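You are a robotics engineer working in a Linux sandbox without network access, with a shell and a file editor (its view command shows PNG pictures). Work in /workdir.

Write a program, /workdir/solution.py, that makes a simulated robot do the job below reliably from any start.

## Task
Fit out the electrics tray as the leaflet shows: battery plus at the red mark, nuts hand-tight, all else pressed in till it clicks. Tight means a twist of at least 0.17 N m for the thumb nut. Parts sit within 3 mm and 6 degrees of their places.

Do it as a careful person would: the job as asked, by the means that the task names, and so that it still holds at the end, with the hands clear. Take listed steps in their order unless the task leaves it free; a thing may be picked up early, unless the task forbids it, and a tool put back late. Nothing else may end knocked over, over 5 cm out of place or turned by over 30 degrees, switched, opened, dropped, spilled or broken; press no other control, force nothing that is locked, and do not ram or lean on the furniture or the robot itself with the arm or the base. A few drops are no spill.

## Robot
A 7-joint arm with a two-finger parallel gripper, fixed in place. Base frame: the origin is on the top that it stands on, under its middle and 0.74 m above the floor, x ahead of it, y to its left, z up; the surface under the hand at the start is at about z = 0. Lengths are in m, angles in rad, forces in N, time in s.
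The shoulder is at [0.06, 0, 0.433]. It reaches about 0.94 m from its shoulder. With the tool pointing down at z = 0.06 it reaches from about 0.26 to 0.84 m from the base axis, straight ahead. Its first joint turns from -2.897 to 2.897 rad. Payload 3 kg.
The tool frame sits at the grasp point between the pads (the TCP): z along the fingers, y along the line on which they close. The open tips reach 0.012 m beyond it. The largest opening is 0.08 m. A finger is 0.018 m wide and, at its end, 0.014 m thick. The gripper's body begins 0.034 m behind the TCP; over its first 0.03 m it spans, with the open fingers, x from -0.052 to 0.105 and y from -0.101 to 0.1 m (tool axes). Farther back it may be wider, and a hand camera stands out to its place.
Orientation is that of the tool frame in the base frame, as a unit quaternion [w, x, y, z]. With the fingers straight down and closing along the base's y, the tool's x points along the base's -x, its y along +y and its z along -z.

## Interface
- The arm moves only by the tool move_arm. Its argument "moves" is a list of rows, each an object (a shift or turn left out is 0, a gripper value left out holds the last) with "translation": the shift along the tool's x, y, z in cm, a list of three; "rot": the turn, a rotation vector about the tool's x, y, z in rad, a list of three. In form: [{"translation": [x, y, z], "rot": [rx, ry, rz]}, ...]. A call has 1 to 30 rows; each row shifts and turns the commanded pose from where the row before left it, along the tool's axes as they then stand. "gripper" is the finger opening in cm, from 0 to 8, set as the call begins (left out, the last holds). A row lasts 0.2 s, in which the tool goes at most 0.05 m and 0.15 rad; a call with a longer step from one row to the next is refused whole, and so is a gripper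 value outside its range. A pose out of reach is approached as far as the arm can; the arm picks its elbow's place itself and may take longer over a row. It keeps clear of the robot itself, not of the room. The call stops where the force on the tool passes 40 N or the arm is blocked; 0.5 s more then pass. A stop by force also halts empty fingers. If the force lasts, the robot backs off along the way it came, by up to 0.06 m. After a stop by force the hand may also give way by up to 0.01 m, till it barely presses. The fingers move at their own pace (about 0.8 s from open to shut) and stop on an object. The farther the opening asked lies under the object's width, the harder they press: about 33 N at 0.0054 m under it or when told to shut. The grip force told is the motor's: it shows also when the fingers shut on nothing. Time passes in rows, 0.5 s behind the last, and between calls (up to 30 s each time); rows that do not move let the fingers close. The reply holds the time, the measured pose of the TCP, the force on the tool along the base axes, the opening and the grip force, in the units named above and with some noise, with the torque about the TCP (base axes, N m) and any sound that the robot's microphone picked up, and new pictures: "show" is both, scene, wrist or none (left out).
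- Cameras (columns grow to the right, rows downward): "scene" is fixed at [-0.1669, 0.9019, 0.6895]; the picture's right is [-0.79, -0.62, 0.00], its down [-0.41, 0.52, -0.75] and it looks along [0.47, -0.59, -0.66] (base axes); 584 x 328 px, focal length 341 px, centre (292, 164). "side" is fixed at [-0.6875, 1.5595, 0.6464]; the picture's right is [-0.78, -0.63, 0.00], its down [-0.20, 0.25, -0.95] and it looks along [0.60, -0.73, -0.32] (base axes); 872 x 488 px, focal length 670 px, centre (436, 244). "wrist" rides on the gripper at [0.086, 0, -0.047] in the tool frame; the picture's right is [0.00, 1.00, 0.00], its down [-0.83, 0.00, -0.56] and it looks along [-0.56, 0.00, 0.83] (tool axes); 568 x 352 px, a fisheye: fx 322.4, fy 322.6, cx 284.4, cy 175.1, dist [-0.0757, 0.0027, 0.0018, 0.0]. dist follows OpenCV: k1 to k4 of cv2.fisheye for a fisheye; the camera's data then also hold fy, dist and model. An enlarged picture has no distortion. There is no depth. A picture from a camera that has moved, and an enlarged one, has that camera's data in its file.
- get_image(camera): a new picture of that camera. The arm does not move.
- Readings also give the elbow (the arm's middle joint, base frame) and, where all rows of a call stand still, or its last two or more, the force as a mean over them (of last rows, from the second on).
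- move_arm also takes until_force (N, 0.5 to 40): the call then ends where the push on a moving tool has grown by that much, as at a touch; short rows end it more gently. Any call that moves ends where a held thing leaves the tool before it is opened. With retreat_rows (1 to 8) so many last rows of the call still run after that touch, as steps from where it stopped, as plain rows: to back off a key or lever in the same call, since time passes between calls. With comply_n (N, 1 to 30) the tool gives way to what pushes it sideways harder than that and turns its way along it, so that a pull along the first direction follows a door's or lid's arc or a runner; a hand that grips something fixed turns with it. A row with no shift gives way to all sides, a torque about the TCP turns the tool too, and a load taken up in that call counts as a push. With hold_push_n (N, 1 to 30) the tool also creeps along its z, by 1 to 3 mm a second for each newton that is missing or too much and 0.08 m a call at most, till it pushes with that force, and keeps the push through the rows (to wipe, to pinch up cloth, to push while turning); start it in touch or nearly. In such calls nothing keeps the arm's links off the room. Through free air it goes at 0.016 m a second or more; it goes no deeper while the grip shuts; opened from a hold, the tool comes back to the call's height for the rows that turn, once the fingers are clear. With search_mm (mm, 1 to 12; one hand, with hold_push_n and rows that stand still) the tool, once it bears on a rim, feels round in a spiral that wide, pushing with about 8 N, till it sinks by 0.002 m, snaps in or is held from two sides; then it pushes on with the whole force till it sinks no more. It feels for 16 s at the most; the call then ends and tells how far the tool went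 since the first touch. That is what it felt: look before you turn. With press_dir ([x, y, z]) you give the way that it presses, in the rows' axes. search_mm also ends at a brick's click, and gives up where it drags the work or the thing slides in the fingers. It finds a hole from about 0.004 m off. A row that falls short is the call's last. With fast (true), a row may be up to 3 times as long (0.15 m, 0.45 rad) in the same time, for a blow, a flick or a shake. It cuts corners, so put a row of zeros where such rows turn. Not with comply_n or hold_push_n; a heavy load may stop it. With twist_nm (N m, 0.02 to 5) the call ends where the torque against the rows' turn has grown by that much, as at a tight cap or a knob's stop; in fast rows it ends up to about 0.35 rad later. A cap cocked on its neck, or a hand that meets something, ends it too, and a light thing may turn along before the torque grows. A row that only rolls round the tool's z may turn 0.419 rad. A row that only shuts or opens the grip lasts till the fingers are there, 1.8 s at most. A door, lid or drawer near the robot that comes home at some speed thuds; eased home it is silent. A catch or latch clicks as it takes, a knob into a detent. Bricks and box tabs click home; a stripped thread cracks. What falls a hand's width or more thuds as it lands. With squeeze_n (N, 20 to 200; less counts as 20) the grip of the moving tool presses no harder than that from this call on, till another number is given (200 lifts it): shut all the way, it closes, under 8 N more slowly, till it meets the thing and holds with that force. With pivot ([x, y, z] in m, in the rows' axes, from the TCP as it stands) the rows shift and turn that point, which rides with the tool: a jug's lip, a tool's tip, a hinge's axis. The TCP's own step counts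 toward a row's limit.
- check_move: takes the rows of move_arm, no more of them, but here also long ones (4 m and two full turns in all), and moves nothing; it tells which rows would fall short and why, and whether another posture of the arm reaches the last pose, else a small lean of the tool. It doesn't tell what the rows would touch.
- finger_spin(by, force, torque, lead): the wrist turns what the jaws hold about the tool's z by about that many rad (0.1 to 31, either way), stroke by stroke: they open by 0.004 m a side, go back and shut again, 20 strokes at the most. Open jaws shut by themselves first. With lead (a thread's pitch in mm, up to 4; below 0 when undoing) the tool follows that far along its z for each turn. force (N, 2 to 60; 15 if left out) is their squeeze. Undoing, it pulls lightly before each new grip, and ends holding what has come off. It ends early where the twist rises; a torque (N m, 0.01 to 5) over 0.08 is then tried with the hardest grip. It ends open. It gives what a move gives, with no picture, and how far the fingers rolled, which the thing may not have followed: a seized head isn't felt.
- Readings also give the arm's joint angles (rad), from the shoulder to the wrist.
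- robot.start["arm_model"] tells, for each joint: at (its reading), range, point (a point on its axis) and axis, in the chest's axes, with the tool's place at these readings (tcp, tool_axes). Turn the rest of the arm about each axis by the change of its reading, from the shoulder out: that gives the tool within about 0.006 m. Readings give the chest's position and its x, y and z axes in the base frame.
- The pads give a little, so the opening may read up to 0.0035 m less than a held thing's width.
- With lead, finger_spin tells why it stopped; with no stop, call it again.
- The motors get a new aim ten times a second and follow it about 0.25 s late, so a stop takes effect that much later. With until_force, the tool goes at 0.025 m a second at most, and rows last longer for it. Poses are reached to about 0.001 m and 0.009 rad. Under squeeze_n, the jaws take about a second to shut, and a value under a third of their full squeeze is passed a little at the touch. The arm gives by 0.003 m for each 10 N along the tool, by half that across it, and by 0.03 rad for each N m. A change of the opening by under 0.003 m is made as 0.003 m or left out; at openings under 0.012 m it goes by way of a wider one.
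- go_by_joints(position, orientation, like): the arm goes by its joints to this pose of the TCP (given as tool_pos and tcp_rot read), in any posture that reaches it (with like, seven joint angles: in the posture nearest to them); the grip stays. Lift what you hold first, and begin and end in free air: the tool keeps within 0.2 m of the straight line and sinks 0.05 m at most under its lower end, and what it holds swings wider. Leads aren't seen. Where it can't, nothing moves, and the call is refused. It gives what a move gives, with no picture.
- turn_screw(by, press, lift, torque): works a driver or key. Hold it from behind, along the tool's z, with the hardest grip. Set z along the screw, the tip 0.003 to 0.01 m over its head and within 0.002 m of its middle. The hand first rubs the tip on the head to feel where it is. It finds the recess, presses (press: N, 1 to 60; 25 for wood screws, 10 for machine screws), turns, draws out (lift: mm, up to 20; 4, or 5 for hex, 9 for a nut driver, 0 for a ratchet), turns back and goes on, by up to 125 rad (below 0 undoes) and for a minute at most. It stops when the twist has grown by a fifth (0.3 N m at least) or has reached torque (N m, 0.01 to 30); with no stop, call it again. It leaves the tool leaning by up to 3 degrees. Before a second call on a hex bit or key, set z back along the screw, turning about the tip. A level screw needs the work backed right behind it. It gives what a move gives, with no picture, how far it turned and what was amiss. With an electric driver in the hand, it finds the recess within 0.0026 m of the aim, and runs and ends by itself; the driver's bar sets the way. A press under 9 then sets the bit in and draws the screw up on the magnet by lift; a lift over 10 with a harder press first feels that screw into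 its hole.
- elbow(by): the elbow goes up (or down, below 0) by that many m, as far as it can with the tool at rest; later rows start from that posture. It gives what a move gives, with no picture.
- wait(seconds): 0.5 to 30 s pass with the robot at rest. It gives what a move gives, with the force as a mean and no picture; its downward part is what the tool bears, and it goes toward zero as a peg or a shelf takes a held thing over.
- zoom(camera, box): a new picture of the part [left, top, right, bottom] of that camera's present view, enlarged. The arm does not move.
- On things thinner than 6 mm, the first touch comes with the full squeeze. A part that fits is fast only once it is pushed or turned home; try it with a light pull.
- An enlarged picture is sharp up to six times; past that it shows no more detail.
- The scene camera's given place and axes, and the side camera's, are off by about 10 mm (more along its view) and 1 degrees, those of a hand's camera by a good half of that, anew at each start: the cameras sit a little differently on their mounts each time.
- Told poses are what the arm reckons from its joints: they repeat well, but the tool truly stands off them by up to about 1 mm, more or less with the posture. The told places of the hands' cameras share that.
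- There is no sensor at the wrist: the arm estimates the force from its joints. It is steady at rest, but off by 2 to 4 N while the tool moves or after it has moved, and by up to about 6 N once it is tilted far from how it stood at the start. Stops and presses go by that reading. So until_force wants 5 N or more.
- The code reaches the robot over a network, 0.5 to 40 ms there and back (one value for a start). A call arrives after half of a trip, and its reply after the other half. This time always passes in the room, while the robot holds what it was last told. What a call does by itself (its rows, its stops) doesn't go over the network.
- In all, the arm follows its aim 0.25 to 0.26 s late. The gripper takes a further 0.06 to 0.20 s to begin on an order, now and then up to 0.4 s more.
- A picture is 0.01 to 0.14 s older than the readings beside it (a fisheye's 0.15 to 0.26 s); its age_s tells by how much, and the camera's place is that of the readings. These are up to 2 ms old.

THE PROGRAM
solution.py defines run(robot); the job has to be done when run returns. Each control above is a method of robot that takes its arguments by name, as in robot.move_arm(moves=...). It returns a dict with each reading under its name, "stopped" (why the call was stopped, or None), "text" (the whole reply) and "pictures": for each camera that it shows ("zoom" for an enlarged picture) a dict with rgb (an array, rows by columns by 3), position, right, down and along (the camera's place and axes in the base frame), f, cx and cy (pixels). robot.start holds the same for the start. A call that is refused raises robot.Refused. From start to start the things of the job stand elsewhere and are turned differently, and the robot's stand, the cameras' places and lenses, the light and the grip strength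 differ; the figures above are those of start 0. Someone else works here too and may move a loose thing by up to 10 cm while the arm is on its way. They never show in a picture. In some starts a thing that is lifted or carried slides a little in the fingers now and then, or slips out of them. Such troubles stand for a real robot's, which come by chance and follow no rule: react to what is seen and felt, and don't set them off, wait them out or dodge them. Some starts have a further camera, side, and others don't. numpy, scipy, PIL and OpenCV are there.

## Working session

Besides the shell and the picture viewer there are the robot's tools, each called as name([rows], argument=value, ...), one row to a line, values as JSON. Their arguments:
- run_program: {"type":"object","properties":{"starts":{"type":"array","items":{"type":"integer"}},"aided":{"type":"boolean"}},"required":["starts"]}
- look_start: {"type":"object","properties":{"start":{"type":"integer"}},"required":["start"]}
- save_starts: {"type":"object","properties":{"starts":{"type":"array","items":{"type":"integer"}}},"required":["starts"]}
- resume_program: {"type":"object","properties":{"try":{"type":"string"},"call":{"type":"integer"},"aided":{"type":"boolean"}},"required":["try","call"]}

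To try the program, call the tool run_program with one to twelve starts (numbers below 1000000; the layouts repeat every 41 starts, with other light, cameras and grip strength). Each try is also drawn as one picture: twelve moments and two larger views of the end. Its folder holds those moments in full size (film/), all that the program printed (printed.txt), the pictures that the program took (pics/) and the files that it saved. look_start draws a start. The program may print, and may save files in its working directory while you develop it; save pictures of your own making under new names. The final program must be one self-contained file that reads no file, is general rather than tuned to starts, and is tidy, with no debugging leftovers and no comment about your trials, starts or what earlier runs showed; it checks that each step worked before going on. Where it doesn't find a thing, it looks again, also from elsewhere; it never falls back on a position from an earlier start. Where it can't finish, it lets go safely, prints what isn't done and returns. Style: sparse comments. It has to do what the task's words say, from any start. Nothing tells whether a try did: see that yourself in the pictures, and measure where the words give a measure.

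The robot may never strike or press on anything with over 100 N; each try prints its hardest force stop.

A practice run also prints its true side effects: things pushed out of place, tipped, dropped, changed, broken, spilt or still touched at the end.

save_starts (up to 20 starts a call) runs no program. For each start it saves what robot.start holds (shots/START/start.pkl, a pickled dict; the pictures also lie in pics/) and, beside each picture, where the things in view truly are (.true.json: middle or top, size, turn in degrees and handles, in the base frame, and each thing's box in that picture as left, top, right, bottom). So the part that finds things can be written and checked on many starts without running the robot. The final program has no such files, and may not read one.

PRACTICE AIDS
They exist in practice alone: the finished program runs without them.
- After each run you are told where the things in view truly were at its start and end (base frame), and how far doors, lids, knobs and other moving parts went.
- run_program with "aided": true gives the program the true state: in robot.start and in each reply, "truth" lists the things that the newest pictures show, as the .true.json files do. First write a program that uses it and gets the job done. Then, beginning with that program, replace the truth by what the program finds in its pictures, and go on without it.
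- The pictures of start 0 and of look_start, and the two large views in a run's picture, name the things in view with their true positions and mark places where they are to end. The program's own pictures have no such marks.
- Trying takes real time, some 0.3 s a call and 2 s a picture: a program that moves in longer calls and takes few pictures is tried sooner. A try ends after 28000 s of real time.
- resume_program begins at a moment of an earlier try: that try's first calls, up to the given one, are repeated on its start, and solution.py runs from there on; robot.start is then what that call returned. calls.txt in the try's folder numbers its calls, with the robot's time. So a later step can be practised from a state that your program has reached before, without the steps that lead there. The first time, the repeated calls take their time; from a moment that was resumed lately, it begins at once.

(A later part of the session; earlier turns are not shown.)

```bash
cd /workdir; ls; wc -l src/*; cat dev/build.sh
```

```text
dev
pics
runs
shots
solution.py
src
start0
viz
   178 src/10_geometry.py
   209 src/20_arm.py
   369 src/30_seeing.py
   129 src/40_bench.py
   127 src/45_parts.py
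   185 src/47_search.py
   256 src/50_station.py
   138 src/60_planning.py
   309 src/62_planner.py
   163 src/70_lookout.py
   432 src/80_fitter.py
    11 src/90_run.py
  2506 total
#!/bin/bash
# build.sh [extra files]: src/*.py + extras -> solution.py
cd /workdir; cat src/[0-9]*.py "$@" > solution.py; python3 -c "import ast;ast.parse(open('solution.py').read())"
```

```bash
cd /workdir; cat src/10_geometry.py src/20_arm.py
```

```text
"""Fits out the electrics tray.

Lengths are in mm. Places are in the board's frame: its origin is on the table
under the middle of the tray, X runs to the right and Y towards the leaflet.
A part's origin is the middle of its foot, with z up as it is fitted.
"""
import itertools

import cv2
import numpy as np
from scipy.sparse.csgraph import dijkstra
from scipy.spatial.transform import Rotation

PI = np.pi
EYE = np.eye(3)
UP = EYE[2]
DOWN = np.diag([-1.0, 1.0, -1.0])
CORNERS = np.array(list(itertools.product((-1.0, 1.0), repeat=3)))


class Trouble(Exception):
    pass


# ---------------------------------------------------------------- geometry

def rot(axis, angle):
    angle = np.asarray(angle, float)
    R = np.zeros(angle.shape + (3, 3))
    i, j = (axis + 1) % 3, (axis + 2) % 3
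    R[..., axis, axis] = 1
    R[..., i, i] = R[..., j, j] = np.cos(angle)
    R[..., j, i] = np.sin(angle)
    R[..., i, j] = -np.sin(angle)
    return R


def spin(vector):
    return Rotation.from_rotvec(vector).as_matrix()


def spin_of(R):
    return Rotation.from_matrix(R).as_rotvec()


def pose(p=(0, 0, 0), R=EYE):
    p, R = np.asarray(p, float), np.asarray(R, float)
    T = np.zeros(np.broadcast_shapes(p.shape[:-1], R.shape[:-2]) + (4, 4))
    T[..., :3, :3], T[..., :3, 3], T[..., 3, 3] = R, p, 1
    return T


def inv(T):
    R = np.swapaxes(T[..., :3, :3], -1, -2)
    return pose(-(R @ T[..., :3, 3:])[..., 0], R)


def carry(T, points):
    return np.asarray(points, float) @ np.swapaxes(T[..., :3, :3], -1, -2) + T[..., None, :3, 3]


def shifted(T, by):
    return pose(T[..., :3, 3] + by, T[..., :3, :3])


def moved(T, x, centre=np.zeros(3)):
    """T shifted by x[:3] and turned by x[3:] about one of its own points."""
    R = spin(x[3:6]) @ T[:3, :3]
    return pose(T[:3, 3] + x[:3] + (T[:3, :3] - R) @ centre, R)


def norm(v):
    return np.sqrt((np.asarray(v) ** 2).sum(-1))


def unit(v):
    return v / np.maximum(norm(v), 1e-9)[..., None]


def angle_between(a, b):
    return np.arccos(np.clip((a * b).sum(-1), -1, 1))


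def around(n):
    return np.arange(n) * 2 * PI / n


class Boxes:
    """Oriented boxes: poses T and half sizes h."""

    def __init__(self, T=(), h=()):
        self.T = np.reshape(T, (-1, 4, 4))
        self.h = np.reshape(h, (-1, 3))

    @staticmethod
    def span(x, y, z):
        lo, hi = np.transpose([x, y, z])
        return Boxes(pose((lo + hi) / 2), abs(hi - lo) / 2)

    @staticmethod
    def block(w, d, z, x=0, y=0):
        return Boxes.span((x - w / 2, x + w / 2), (y - d / 2, y + d / 2), z)

    @staticmethod
    def drum(d, z, x=0, y=0):
        T = pose((x, y, np.mean(z)), rot(2, around(8)[:4]))
        return Boxes(T, [(d / 2, d / 4.83, (z[1] - z[0]) / 2)] * 4)

    def __add__(self, other):
        return Boxes(np.r_[self.T, other.T], np.r_[self.h, other.h])

    def at(self, T):
        return Boxes(T @ self.T, self.h)

    def corners(self):
        return carry(self.T, CORNERS * self.h[:, None]).reshape(-1, 3)

    def local(self, points):
        R, c = self.T[:, :3, :3], self.T[:, :3, 3]
        flat = np.reshape(points, (-1, 3)) @ R.transpose(1, 0, 2).reshape(3, -1)
        return flat.reshape(np.shape(points)[:-1] + c.shape) - np.einsum('nij,ni->nj', R, c)

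    def distance(self, points):
        return norm(np.maximum(abs(self.local(points)) - self.h, 0))

    def near(self, point, reach):
        keep = self.distance(point) < reach
        return Boxes(self.T[keep], self.h[keep])

    def hide(self, points, eye, shrink=0.25):
        """Whether the sight line from each point to the eye passes through a box."""
        a = self.local(points)
        d = self.local(eye) - a
        d = np.where(abs(d) < 1e-9, 1e-9, d)
        h = np.maximum(self.h - shrink, 0.05)
        lo, hi = (-h - a) / d, (h - a) / d
        enter, leave = np.minimum(lo, hi).max(-1), np.maximum(lo, hi).min(-1)
        return ((enter < leave) & (leave > 0) & (enter < 1)).any(-1)


def separation(Ta, ha, Tb, hb):
    """The widest gap between pairs of boxes over their separating axes."""
    At = Ta[:, :3, :3].transpose(0, 2, 1)
    R = At @ Tb[:, :3, :3]
    t = (At @ (Tb[:, :3, 3:] - Ta[:, :3, 3:]))[..., 0]
    A = abs(R)
    gap = np.maximum((abs(t) - ha - (A * hb[:, None]).sum(2)).max(1),
                     (abs((R * t[..., None]).sum(1)) - hb - (A * ha[..., None]).sum(1)).max(1))
    for i, j in itertools.product(range(3), repeat=2):
        a, b, c, d = (i + 1) % 3, (i + 2) % 3, (j + 1) % 3, (j + 2) % 3
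        length = np.sqrt(np.maximum(1 - R[:, i, j] ** 2, 1e-12))
        g = (abs(t[:, b] * R[:, a, j] - t[:, a] * R[:, b, j])
             - ha[:, a] * A[:, b, j] - ha[:, b] * A[:, a, j] - hb[:, c] * A[:, i, d] - hb[:, d] * A[:, i, c])
        gap = np.where(length > 0.03, np.maximum(gap, g / length), gap)
    return gap


def clearance(movers, poses, obstacles, cap=12.0):
    """Gap of each moving box to the obstacles at each pose, up to cap."""
    poses = np.reshape(poses, (-1, 4, 4))
    gaps = np.full((len(poses), len(movers.h)), float(cap))
    if not gaps.size or not len(obstacles.h):
        return gaps
    for first in range(0, len(poses), 500):
        T = poses[first:first + 500, None] @ movers.T
        for m, h in enumerate(movers.h):
            centres = T[:, m, :3, 3]
            middle = centres.mean(0)
            close = obstacles.near(middle, norm(centres - middle).max() + norm(h) + cap)
            if not len(close.h):
                continue
            k, n = np.nonzero(close.distance(centres) < norm(h) + cap)
            if len(k):
                gap = separation(T[k, m], np.tile(h, (len(k), 1)), close.T[n], close.h[n])
                np.minimum.at(gaps[:, m], first + k, gap)
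    return gaps


# ---------------------------------------------------------------- the arm

TIP = 12.0
HAND = (Boxes.span((-21, 21), (-102, 102), (-70, -35))
        + Boxes.span((-31, 31), (-102, 102), (-118, -70))
        + Boxes.span((-46, 46), (-46, 46), (-165, -112))
        + Boxes.span((-54.5, -20), (-22, 22), (-87, -48.7))
        + Boxes(pose((92.5, 0, -69), rot(1, -0.598)), (13.5, 16, 12.8))
        + Boxes(pose((55, 0, -90), rot(1, -0.45)), (36, 14, 11)))


def fingers(shut, opening):
    """The room that the fingers take up between two openings; the tips come first."""
    a, b = shut / 2, opening / 2
    boxes = Boxes()
    for x, inner, outer, z in ((9, 0, 14, (-9, TIP)), (10, 2, 21, (-20, -9)), (10.5, 4, 27, (-36, -20))):
        for side in (-1, 1):
            boxes += Boxes.span((-x, x), (side * (a + inner), side * (b + outer)), z)
    return boxes


def tool(yaw, tilt=0.0):
    """Fingers down; a positive tilt lifts the camera."""
    return rot(2, yaw) @ rot(1, tilt) @ DOWN


class Joints:
    UPPER = np.array([82.5, 0, 316])
    FORE = np.array([-82.5, 0, 384])
    WRIST = np.array([-88.0, 0, 207])

    def __init__(self, start):
        self.lo, self.hi = np.transpose(start['arm_model']['range'])
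        self.shoulder = np.array(start['chest position']) * 1000 + (60, 0, 0)

    def chain(self, q):
        q = np.moveaxis(np.asarray(q, float), -1, 0)
        R3 = rot(2, q[0]) @ rot(1, q[1]) @ rot(2, q[2])
        R4 = R3 @ rot(1, q[3])
        R6 = R4 @ rot(2, q[4]) @ rot(1, q[5])
        elbow = self.shoulder + R3 @ self.UPPER
        wrist = elbow + R4 @ self.FORE
        return elbow, wrist, R4, R6, pose(wrist + R6 @ self.WRIST, R6 @ rot(2, q[6]))

    def forward(self, q):
        return self.chain(q)[-1]

    def balls(self, q):
        """Spheres round the forearm and the wrist."""
        elbow, wrist, R4, R6, _ = self.chain(q)
        centres = [elbow] + [wrist - R4[..., 2] * d for d in (300, 220, 150, 80)]
        centres += [wrist + R6 @ v for v in ((0, -45, 0), (0, 45, 0), (-88, 0, 0), (-88, 0, -35))]
        return np.stack(centres, -2), np.array([85, 70, 68, 78, 88, 60, 60, 55, 50])

    def postures(self, T):
        """All joint settings that reach T, sampled along the last joint."""
        q7 = np.linspace(self.lo[6], self.hi[6], 360)
        R6 = T[:3, :3] @ rot(2, -q7)
        v = T[:3, 3] - R6 @ self.WRIST - self.shoulder
        a, b = norm(self.UPPER), norm(self.FORE)
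        with np.errstate(invalid='ignore'):
            q4 = np.arccos(((v * v).sum(1) - a * a - b * b) / (2 * a * b))
            q4 += np.arccos(self.UPPER @ self.FORE / a / b)
            w = rot(1, -q4) @ self.UPPER + self.FORE
            v6 = np.einsum('nji,nj->ni', R6, v)
            q5 = np.arcsin(-v6[:, 1] / w[:, 0])
        q5 = np.stack([q5, np.sign(q5) * PI - q5])
        q6 = (np.arctan2(w[:, 0] * np.cos(q5), w[:, 2]) - np.arctan2(v6[:, 0], v6[:, 2]) + 2) % (2 * PI) - 2
        R3 = R6 @ rot(1, -q6) @ rot(2, -q5) @ rot(1, -q4)
        k = np.array([1, -1])[:, None, None]
        q = np.stack(np.broadcast_arrays(
            np.arctan2(k * R3[..., 1, 2], k * R3[..., 0, 2]), k * np.arccos(np.clip(R3[..., 2, 2], -1, 1)),
            np.arctan2(k * R3[..., 2, 1], -k * R3[..., 2, 0]), q4, q5, q6, q7), -1).reshape(-1, 7)
        return q[self.slack(q) > 0.04]

    def slack(self, q):
        return np.minimum(q - self.lo, self.hi - q).min(-1)

    def strain(self, q):
        tight = np.maximum(0.25 - np.minimum(q - self.lo, self.hi - q), 0)
        return (0.3 * q[..., 2] ** 2 + (np.sin(q[..., 1]) * np.sin(q[..., 2])) ** 2 + 0.06 * q[..., 4] ** 2
                + 20 * (tight ** 2).sum(-1) + 4 * np.maximum(0.8 - q[..., 3], 0))

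    def follow(self, q, T):
        """The posture that the arm slides into from q on a short straight way to T."""
        q = np.array(q, float)
        for _ in range(25):
            F = self.forward(q + np.r_[np.zeros((1, 7)), 1e-4 * np.eye(7)])
            F = np.r_[F, T[None]]
            d = np.c_[(F[1:, :3, 3] - F[0, :3, 3]) / 300, spin_of(F[1:, :3, :3] @ F[0, :3, :3].T)]
            J, error = d[:7].T / 1e-4, d[7]
            if norm(error) < 3e-4:
                return q
            step = J.T @ np.linalg.solve(J @ J.T + 1e-4 * np.eye(6), error)
            q += step * min(1, 0.2 / abs(step).max())
        return None


class Arm:
    """The robot's controls, with poses in the board's frame."""

    def __init__(self, robot):
        self.robot = robot
        self.joints = Joints(robot.start)
        self.base = np.eye(4)
        self.sounds = []
        self.read(robot.start)
        self.aim = self.told

    @property
    def clicked(self):
        return any('snap' in sound or 'click' in sound for sound in self.sounds)

    def read(self, reply):
        w, x, y, z = reply['tcp_rot']
        self.told = pose(np.array(reply['tool_pos']) * 1000, Rotation.from_quat([x, y, z, w]).as_matrix())
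        self.q = np.array(reply['joint angles'])
        self.width = reply['grip_width'] * 1000
        self.text = reply['text']
        self.stopped = bool(reply['stopped'])
        self.sounds += [line[6:] for line in self.text.split('\n') if line.startswith('heard:')]

    @property
    def T(self):
        return self.base @ self.told

    @property
    def goal(self):
        return self.base @ self.aim

    def rows(self, T, step, turn=0.14):
        move = inv(self.goal) @ T
        twist = spin_of(move[:3, :3])
        n = int(max(1, np.ceil(norm(move[:3, 3]) / step), np.ceil(norm(twist) / turn)))
        return [{'translation': (spin(-twist * i / n) @ move[:3, 3] / n / 10).tolist(),
                 'rot': (twist / n).tolist()} for i in range(n)]

    def line(self, T, step=40.0, **options):
        """Moves straight to T and tells whether it got there without a stop."""
        rows = self.rows(T, step)
        for first in range(0, len(rows), 30):
            self.read(self.robot.move_arm(moves=rows[first:first + 30], **options))
            if self.stopped or 'commanded pose' in self.text or 'fell short' in self.text:
                self.aim = self.told
                return False
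        self.aim = inv(self.base) @ T
        if 'hold_push_n' in options or norm(self.aim[:3, 3] - self.told[:3, 3]) > 14:
            self.aim = self.told
            return False
        return True

    def nudge(self, by, step=40.0, **options):
        return self.line(shifted(self.goal, by), step, **options)

    def feel(self, T, force=6.0, step=1.5):
        """Moves to T till something is in the way; returns how far it is left short."""
        for _ in range(4):
            before = self.T[:3, 3]
            if self.line(T, step, until_force=force):
                return 0.0
            short = norm(T[:3, 3] - self.T[:3, 3])
            if short < 2.5 or norm(self.T[:3, 3] - before) < 1.2 or not self.stopped:
                break
        return short

    def approach(self, T, way, gap):
        """Comes to gap short of T in stages that take out the arm's own error; returns the pose to aim for."""
        bias = np.zeros(6)
        for far in gap + np.array([6, 3.5, 1.5, 0]):
            if self.feel(moved(shifted(T, way * far), bias), 7, 4) > 1.5:
                return None
            miss = T[:3, 3] - self.T[:3, 3]
            miss = np.r_[miss - way * (miss @ way), spin_of(T[:3, :3] @ self.T[:3, :3].T)]
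            if norm(miss[:3]) < 0.35 and norm(miss[3:]) < 0.006:
                break
            bias += 0.8 * miss
        return moved(T, bias)

    def grip(self, opening):
        self.read(self.robot.move_arm(moves=[{}], gripper=float(np.clip(opening, 0, 80)) / 10))

    def twirl(self, angle, torque):
        """Screws down what is between the fingers; returns how far they rolled and whether the torque was reached."""
        reply = self.robot.finger_spin(by=angle, torque=torque, lead=1)
        self.read(reply)
        self.aim = self.told
        return reply['fingers rolled'], 'the twist at the wrist rose' in self.text

    def rest(self, seconds=0.5):
        self.read(self.robot.wait(seconds=seconds))

    def swing(self, q, T=None, depth=0):
        """Goes by the joints; a refused way is taken in halves."""
        target = self.joints.forward(q) if T is None else inv(self.base) @ T
        x, y, z, w = Rotation.from_matrix(target[:3, :3]).as_quat().tolist()
        try:
            self.read(self.robot.go_by_joints(position=(target[:3, 3] / 1000).tolist(), orientation=[w, x, y, z],
                                              like=np.asarray(q).tolist()))
        except self.robot.Refused as refusal:
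            if depth > 2:
                raise Trouble('the arm found no way: %s' % refusal)
            self.swing((self.q + q) / 2, None, depth + 1)
            return self.swing(q, T, depth + 1)
        self.aim = target
        if self.stopped or norm(target[:3, 3] - self.told[:3, 3]) > 6:
            self.aim = self.told
            raise Trouble('the arm was stopped on its way')
```

```bash
cd /workdir; cat src/30_seeing.py
```

```text
# ---------------------------------------------------------------- seeing

class Shape:
    """Sample points on the edges and faces of boxes and turned solids.

    Toned samples have the thing's own colour, the others its accent. A face counts as an edge of area / girth.
    Marks, such as lettering, tell poses apart but are too fine to fit a pose to."""
    CREASE, SMOOTH, FLAT, MARK, FACE = range(5)

    def __init__(self, step, girth=0):
        self.step, self.girth = step, girth
        self.solids = Boxes()
        self.p, self.t, self.n1, self.n2, self.out = (np.zeros((0, 3)) for _ in range(5))
        self.kind, self.toned, self.weight, self.fillet = (np.zeros(0) for _ in range(4))

    def add(self, p, **columns):
        self.p = np.r_[self.p, p]
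        for name, value in columns.items():
            old = getattr(self, name)
            setattr(self, name, np.r_[old, np.broadcast_to(value, (len(p),) + old.shape[1:])])

    def edge(self, a, b, n1, n2, out, kind, toned, weight=1.0, fillet=0.0):
        length = norm(b - a)
        n = max(1, int(round(length / self.step)))
        self.add(a + np.outer((np.arange(n) + 0.5) / n, b - a), t=unit(b - a), n1=n1, n2=n2, out=out,
                 kind=kind, toned=toned, weight=weight * length / n, fillet=fillet)

    def face(self, points, normals, area, toned):
        if self.girth:
            self.add(points, t=UP, n1=normals, n2=normals, out=normals, kind=self.FACE, toned=toned,
                     weight=area / self.girth / len(points), fillet=0)

    def spaced(self, length):
        n = max(1, int(length / self.step / 1.3))
        return ((np.arange(n) + 0.5) / n - 0.5) * length

    def box(self, w, d, z, x=0, y=0, toned=True, weight=1.0, fillet=0.0, faces=True):
        box = Boxes.block(w, d, z, x, y)
        c, h = box.T[0, :3, 3], box.h[0] - fillet
        for k, s1, s2 in itertools.product(range(3), (-1, 1), (-1, 1)):
            n1, n2 = s1 * EYE[(k + 1) % 3], s2 * EYE[(k + 2) % 3]
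            if h[k] > 0.8:
                middle, half = c + (n1 + n2) * h, EYE[k] * h
                self.edge(middle - half, middle + half, n1, n2, unit(n1 + n2), self.CREASE, toned, weight, fillet)
        for k, side in itertools.product(range(3), (-1, 1)):
            a, b = 2 * box.h[0, [(k + 1) % 3, (k + 2) % 3]]
            if faces and min(a, b) > 3:
                points = np.roll(grid([side * box.h[0, k]], self.spaced(a), self.spaced(b)), k, 1)
                self.face(c + points, side * EYE[k], a * b * weight, toned)
        self.solids += Boxes(box.T, box.h - 1.1 * fillet)
        return self

    def patch(self, w, h, centre, across=EYE[0], normal=UP, toned=True):
        u, v, c = np.array(across, float), np.cross(normal, across), np.array(centre, float)
        for out, far, side in ((u, w, v * h), (-u, w, v * h), (v, h, u * w), (-v, h, u * w)):
            self.edge(c + (out * far - side) / 2, c + (out * far + side) / 2, normal, normal, out, self.FLAT, toned)
        return self

    def strokes(self, a, b, along, normal, count, weight):
        self.add(np.linspace(a, b, count), t=along, n1=normal, n2=normal, out=np.cross(along, normal),
                 kind=self.MARK, toned=False, weight=2 * weight / count, fillet=0)
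        return self

    def circle(self, r, z, x, y, n1, n2, kind, toned, weight=1.0):
        a = around(max(12, int(2 * PI * r / self.step)))
        radial = np.c_[np.cos(a), np.sin(a), 0 * a]
        n1, n2 = (radial * n[0] + UP * n[1] for n in (n1, n2))
        self.add(radial * r + (x, y, z), t=np.cross(UP, radial), n1=n1, n2=n2,
                 out=radial if kind == self.FLAT else unit(n1 + n2), kind=kind, toned=toned,
                 weight=weight * 2 * PI * r / len(a), fillet=0)

    def ring(self, d, z, x=0, y=0, facing=1, toned=False, weight=1.0):
        self.circle(d / 2, z, x, y, (0, facing), (0, facing), self.FLAT, toned, weight)
        return self

    def turned(self, profile, x=0, y=0, toned=True):
        """A solid of revolution; the profile lists (diameter, z) from the foot up."""
        rz = np.array(profile, float) / (2, 1)
        normals = [(0, -1)] + [unit(np.array([v[1], -v[0]])) for v in np.diff(rz, axis=0)] + [(0, 1)]
        for i, (r, z) in enumerate(rz):
            self.circle(r, z, x, y, normals[i], normals[i + 1], self.CREASE, toned)
        for (r, z0), (r1, z1) in zip(rz, rz[1:]):
            if r == r1:
                self.solids += Boxes.drum(1.84 * r, (z0, z1), x, y)
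                for a in around(32):
                    n, n1, n2 = rot(2, a + np.array([0, -PI / 32, PI / 32]))[:, :, 0]
                    self.edge(n * r + (x, y, z0), n * r + (x, y, z1), n1, n2, n, self.SMOOTH, toned)
                radial = rot(2, around(10))[:, :, 0]
                for z in self.spaced(z1 - z0) + (z0 + z1) / 2:
                    self.face(radial * r + (x, y, z), radial, 2 * PI * r * (z1 - z0) / len(self.spaced(z1 - z0)), toned)
        for (r, z), facing in ((rz[0], -UP), (rz[-1], UP)):
            self.face(rot(2, around(6))[:, :, 0] * 0.7 * r + (x, y, z), facing, PI * r * r, toned)
        return self

    def seen_from(self, eye):
        """Which samples show from the eye (or from each of several), and which lie on the outline."""
        sight = eye[..., None, :] - self.p
        a, b = (sight * self.n1).sum(-1) > 0, (sight * self.n2).sum(-1) > 0
        shown = np.where(self.kind == self.SMOOTH, a != b, a | b)
        index = np.nonzero(shown)
        eyes = np.broadcast_to(eye[..., None, :], sight.shape)[index]
        shown[index] = ~self.solids.hide(self.p[index[-1]], eyes)
        return shown, (a != b) | (self.kind == self.FLAT)


def sample(image, uv):
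    uv = uv.astype(np.float32)
    flat = uv.reshape(len(uv), -1, 2)
    return cv2.remap(image, flat, None, cv2.INTER_LINEAR, borderMode=cv2.BORDER_REPLICATE).reshape(
        uv.shape[:-1] + image.shape[2:])


class View:
    """Enlarged wrist pictures from one place, joined into one pinhole picture."""

    def __init__(self, pictures, told, opening):
        first = pictures[0]
        self.told, self.opening = told, opening
        axes = Rotation.from_matrix(np.transpose([first['right'], first['down'], first['along']])).as_matrix()
        self.mount = pose(np.array(first['position']) * 1000, axes)
        self.f = min(p['f'] for p in pictures)
        frames = np.array([(np.array([[0, 0], p['rgb'].shape[1::-1]]) - (p['cx'], p['cy'])) / p['f']
                           for p in pictures]) * self.f
        corner = frames[:, 0].min(0)
        size = tuple(int(v) for v in np.round(frames[:, 1].max(0) - corner))
        self.c = -corner - 0.5
        total, weight = np.zeros(size[::-1] + (3,), np.float32), np.zeros(size[::-1], np.float32)
        for p, frame in zip(pictures, frames):
            k = self.f / p['f']
            M = np.c_[np.eye(2) * k, frame[0] - corner + 0.5 * k - 0.5]
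            ramps = [np.minimum(np.arange(n) + 1, n - np.arange(n)) for n in p['rgb'].shape[:2]]
            w = cv2.warpAffine(np.outer(*ramps).astype(np.float32), M, size)
            total += cv2.warpAffine(p['rgb'], M, size, borderMode=cv2.BORDER_REPLICATE) * w[..., None]
            weight += w
        self.valid = (weight > 0).astype(np.uint8)
        self.rgb = (total / np.maximum(weight, 1e-6)[..., None] + 0.5).astype(np.uint8)
        self.T, self.middle = self.mount, None
        self.blockers = Boxes()
        self.gains = np.ones(3, np.float32)

    @property
    def eye(self):
        return self.T[:3, 3]

    def pixel(self, points):
        """Pixels of points that are given in the camera's frame."""
        return points[..., :2] / np.maximum(points[..., 2:], 1) * self.f + self.c

    def project(self, points):
        return self.pixel(carry(inv(self.T), points))

    def holds(self, uv):
        size = np.array(self.valid.shape[::-1])
        i = np.clip(uv, 0, size - 1).astype(int)
        return ((uv > 2) & (uv < size - 3)).all(-1) & (self.valid[i[..., 1], i[..., 0]] > 0)

    def on_level(self, uv, z):
        rays = np.c_[(np.reshape(uv, (-1, 2)) - self.c) / self.f, np.ones(np.size(uv) // 2)] @ self.T[:3, :3].T
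        return self.eye + rays * ((z - self.eye[2]) / rays[:, 2])[:, None]

    def plan(self, xs, ys, z):
        """The picture laid flat on the level z, and where it is valid."""
        X, Y = np.meshgrid(xs, ys)
        uv = self.project(np.stack([X, Y, np.broadcast_to(z, X.shape)], -1))
        return sample(self.rgb, uv), self.holds(uv)


HUES = {'red': [(1, 0.55, -0.24)],
        'orange': [(1.6, -0.15, -0.55), (-1, -0.55, 0.3)],
        'yellow': [(-1.5, -1, -0.3), (1, 0, 0.15), (-3, 0, 0.55)],
        'brass': [(-0.6, -1.3, -0.5), (-2, 0, 0.75), (2, 0, 0)],
        'green': [(-0.8, -0.5, -0.25), (-1, 0, -0.08)],
        'blue': [(-0.6, 0.7, -0.22)]}


def tone(rgb, colour):
    """Above zero where a white-balanced picture has the colour."""
    if colour == 'bright':
        return np.log(rgb.max(-1) + 14)
    level = np.log(rgb + (16 if colour in HUES else 4))
    u, v = level[..., 0] - level[..., 1], level[..., 2] - level[..., 1]
    if colour in HUES:
        return np.clip(np.min([a * u + b * v + c for a, b, c in HUES[colour]], 0), -0.35, 0.6)
    grey = np.maximum(1.6 * (0.14 - np.hypot(u, v)), -0.45)
    return grey if colour == 'grey' else np.maximum(grey, 0.6 * np.minimum(3.5 - level[..., 0], 0.5))


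def belief(tones):
    return np.clip(0.5 + tones * 5, 0, 1)


class Patch:
    """The piece of a view round one thing, at a fixed number of mm to a pixel."""
    BINS = 8

    def __init__(self, view, centre, radius, colour, grain=0.3, blockers=Boxes(), accent='grey'):
        self.view = view
        self.blockers = view.blockers + blockers
        middle = carry(inv(view.T), [centre])[0]
        scale = middle[2] / view.f / grain
        scale = scale if scale < 0.9 else 1.0
        half = radius * view.f * norm(middle) / middle[2] ** 2
        size = view.rgb.shape[1::-1]
        lo = np.clip(view.pixel(middle) - half, 0, np.subtract(size, 40)).astype(int)
        hi = np.maximum(np.clip(view.pixel(middle) + half, 0, size).astype(int), lo + 40)
        rgb = view.rgb[lo[1]:hi[1], lo[0]:hi[0]] * view.gains
        rgb = cv2.GaussianBlur(cv2.resize(rgb, None, fx=scale, fy=scale, interpolation=cv2.INTER_AREA), (0, 0), 0.7)
        self.f, self.c = view.f * scale, (view.c + 0.5 - lo) * scale - 0.5
        self.grain = middle[2] / self.f
        self.image = np.dstack([np.log(rgb + 14), tone(rgb, colour)]).astype(np.float32)
        self.beliefs = belief(np.dstack([tone(rgb, accent), self.image[..., 3]])).astype(np.float32)
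        self.maps = {}

    def pixel(self, points):
        return points[..., :2] / np.maximum(points[..., 2:], 1) * self.f + self.c

    def outline(self, shape, M, index, rim):
        """Camera-frame points, outward picture normals and weights of samples; M takes the shape to the camera."""
        R = np.swapaxes(M[..., :3, :3], -1, -2)
        p, t, out = shape.p[index] @ R + M[..., None, :3, 3], shape.t[index] @ R, shape.out[index] @ R
        across = np.cross(t, unit(p))
        n = unit(across) * np.where((across * out).sum(-1) < 0, -1, 1)[..., None]
        lit = 0.35 + 0.65 * np.maximum(out @ self.view.T[2, :3], 0)
        weight = np.where(shape.kind[index] == shape.FACE, abs((out * unit(p)).sum(-1)) * lit,
                          norm(across) * np.where(rim & (shape.toned[index] > 0), 1, 0.5))
        p = p + np.where(rim[..., None], n, out) * shape.fillet[index][:, None]
        return p, unit(n[..., :2]), weight * shape.weight[index]

    def showing(self, shape, M, faces):
        shown, rim = shape.seen_from(inv(M)[:3, 3])
        index = np.nonzero(shown & ((shape.kind == shape.FACE) == faces))[0]
        p, n, weight = self.outline(shape, M, index, rim[index])
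        uv = self.pixel(p)
        keep = ((uv > 1) & (uv < np.array(self.image.shape[1::-1]) - 2)).all(-1) & self.view.holds(self.view.pixel(p))
        if len(self.blockers.h) and len(p):
            keep &= ~self.blockers.hide(carry(self.view.T, p), self.view.eye, 0.4)
        return index[keep], p[keep], n[keep], weight[keep], rim[index][keep]

    def marks(self, shape, M, reach):
        """For each edge sample that shows, the nearest good edge along its normal."""
        index, p, n, weight, rim = self.showing(shape, M, False)
        if len(index) < 2:
            return None
        span = max(1, int(round(reach / self.grain)))
        s = np.arange(-span - 2, span + 3)
        line = self.pixel(p)[:, None] + n[:, None] * s[:, None]
        along = n[:, None, ::-1] * (1, -1)
        profile = sum(sample(self.image, line + along * k) for k in (-1.5, 0, 1.5)) / 3
        slope = (profile[:, 2:] - profile[:, :-2]) / 2
        plain, toned = norm(slope[..., :3]), -slope[..., 3]
        signed = (rim & (shape.toned[index] > 0))[:, None]
        strength = np.where(signed, np.maximum(0.4 * plain + toned, 0), plain)
        left, mid, right = strength[:, :-2], strength[:, 1:-1], strength[:, 2:]
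        quality = mid ** 2 / (mid ** 2 + 0.03 ** 2) * ((mid >= left) & (mid >= right))
        best = (quality * np.sqrt(mid / mid.max(1, keepdims=True).clip(1e-6))
                * np.exp(-0.7 * (s[2:-2] / span) ** 2)).argmax(1)
        a, b, c, quality = (v[np.arange(len(p)), best] for v in (left, mid, right, quality))
        offset = s[2:-2][best] + np.clip(0.5 * (c - a) / np.maximum(2 * b - a - c, 1e-6), -0.5, 0.5)
        return dict(p=carry(inv(M), p), n=n, at=(self.pixel(p) * n).sum(1) + offset, mm=p[:, 2] / self.f,
                    offset=offset, quality=quality, weight=weight, firm=shape.kind[index] != shape.MARK)

    def evidence(self, slack):
        """Maps of edges by direction, plain and by the fall of the tone, spread over slack mm; then of colours."""
        if slack not in self.maps:
            gx, gy = (cv2.Sobel(self.image, -1, *d, scale=0.125) for d in ((1, 0), (0, 1)))
            energy = (gx[..., :3] ** 2 + gy[..., :3] ** 2).sum(2)
            fall = gx[..., 3] ** 2 + gy[..., 3] ** 2
            plain, toned = [], []
            for a in around(2 * self.BINS):
                d = gx * np.float32(np.cos(a)) + gy * np.float32(np.sin(a))
                if a < PI - 0.01:
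                    e = (d[..., :3] ** 2).sum(2)
                    plain.append((e / (energy + 1e-6)) ** 4 * e / (e + 0.04 ** 2))
                e = np.maximum(-d[..., 3], 0) ** 2
                toned.append((e / (fall + 1e-6)) ** 4 * e / (e + 0.06 ** 2))
            r = max(1, int(round(slack / self.grain * 0.6)))
            disc = cv2.getStructuringElement(cv2.MORPH_ELLIPSE, (2 * r + 1, 2 * r + 1))
            maps = np.array([cv2.GaussianBlur(cv2.dilate(cv2.GaussianBlur(m, (0, 0), 0.8), disc), (0, 0), 0.6 * r)
                             for m in plain + toned])
            plain, toned = maps[:self.BINS], maps[self.BINS:]
            plain = np.tile(plain - 0.5 * plain.mean(0), (2, 1, 1))
            colours = cv2.GaussianBlur(self.beliefs, (0, 0), 0.6 * r).transpose(2, 0, 1)
            maps = np.r_[plain - 0.15, 0.5 * plain + 0.8 * toned - 0.4 * toned.mean(0) - 0.2, 0.8 * colours - 0.35]
            rows, columns = np.indices(maps.shape[1:])
            maps[:, ~self.view.holds((np.dstack([columns, rows]) - self.c) * self.view.f / self.f + self.view.c)] = 0
            maps[:, [0, -1]] = maps[:, :, [0, -1]] = 0
            self.maps[slack] = maps
        return self.maps[slack]

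    def sweep(self, shape, poses, shifts, slack):
        """The evidence for every pose at every shift."""
        maps = self.evidence(slack)
        _, rows, columns = maps.shape
        M = inv(self.view.T) @ poses
        shown, rim = shape.seen_from(inv(M)[:, :3, 3])
        p, n, weight = self.outline(shape, M, slice(None), rim)
        toned = shape.toned > 0
        layer = np.round(np.arctan2(n[..., 1], n[..., 0]) * self.BINS / PI).astype(int) % (2 * self.BINS)
        layer = np.where(shape.kind == shape.FACE, 4 * self.BINS + toned, layer + 2 * self.BINS * (rim & toned))
        owner = np.nonzero(shown)[0]
        x, y, z = np.ascontiguousarray(p[shown].T, np.float32)
        layer, weight = (layer[shown] * rows * columns).astype(np.int32), weight[shown].astype(np.float32)
        scores = np.zeros((len(poses), len(shifts)))
        for j, (dx, dy, dz) in enumerate((shifts @ self.view.T[:3, :3]).astype(np.float32)):
            k = np.float32(self.f) / (z + dz)
            u = np.clip((x + dx) * k + np.float32(self.c[0] + 0.5), 0, columns - 1).astype(np.int32)
            v = np.clip((y + dy) * k + np.float32(self.c[1] + 0.5), 0, rows - 1).astype(np.int32)
            scores[:, j] = np.bincount(owner, maps.take(layer + v * columns + u) * weight, len(poses))
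        return scores


def align(shape, patches, place, spread, reaches, x=None):
    """Adjusts the numbers x, each expected within its spread, till the shape's edges meet the pictures'.

    place(x) gives the shape's pose in each patch's camera frame."""
    spread = np.array(spread, float)
    x = np.zeros(len(spread)) if x is None else np.array(x, float)
    for reach in reaches:
        found = [(i, patch, patch.marks(shape, M, reach)) for i, (patch, M) in enumerate(zip(patches, place(x)))]
        found = [item for item in found if item[2]]
        if not found:
            break

        def misses(x):
            M = place(x)
            return np.concatenate([((patch.pixel(carry(M[i], m['p'])) * m['n']).sum(1) - m['at']) * m['mm']
                                   for i, patch, m in found])

        trust = np.concatenate([m['quality'] * m['weight'] * m['firm'] for _, _, m in found]) / 8
        r = misses(x)
        J = np.transpose([(misses(x + d) - r) * 1e3 for d in np.diag(spread * 1e-3)])
        step = np.zeros(len(x))
        for sigma in np.maximum(reach * np.array([1, 0.5, 0.35, 0.25]), 0.12):
            w = trust / sigma ** 2 / (1 + ((r + J @ step) / sigma) ** 2) ** 1.5
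            step = np.linalg.solve(J.T * w @ J + np.eye(len(x)), -(J.T * w @ r) - x / spread)
        x = x + step * spread
    return x


def fit(shape, patches, T, spread, reaches, centre=np.zeros(3)):
    cameras = inv(np.array([patch.view.T for patch in patches]))
    return moved(T, align(shape, patches, lambda x: cameras @ moved(T, x, centre), spread, reaches), centre)


def support(shape, patches, T):
    """How much of the shape the pictures confirm at this pose, and how much of it should show."""
    good = due = 0.0
    for patch in patches:
        M = inv(patch.view.T) @ T
        m = patch.marks(shape, M, 0.9)
        if m:
            good += (m['weight'] * m['quality'] / (1 + (m['offset'] * m['mm'] / 0.6) ** 4)).sum()
            due += m['weight'].sum()
        index, p, _, weight, _ = patch.showing(shape, M, True)
        if len(index):
            beliefs = sample(patch.beliefs, patch.pixel(p)[:, None])[:, 0]
            good += weight @ np.where(shape.toned[index], beliefs[:, 1], beliefs[:, 0])
            due += weight.sum()
    return good, due


def grid(*axes):
    return np.array(list(itertools.product(*axes)), float)


def steps(reach, step):
    return np.arange(-round(reach / step), round(reach / step) + 1) * step
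```

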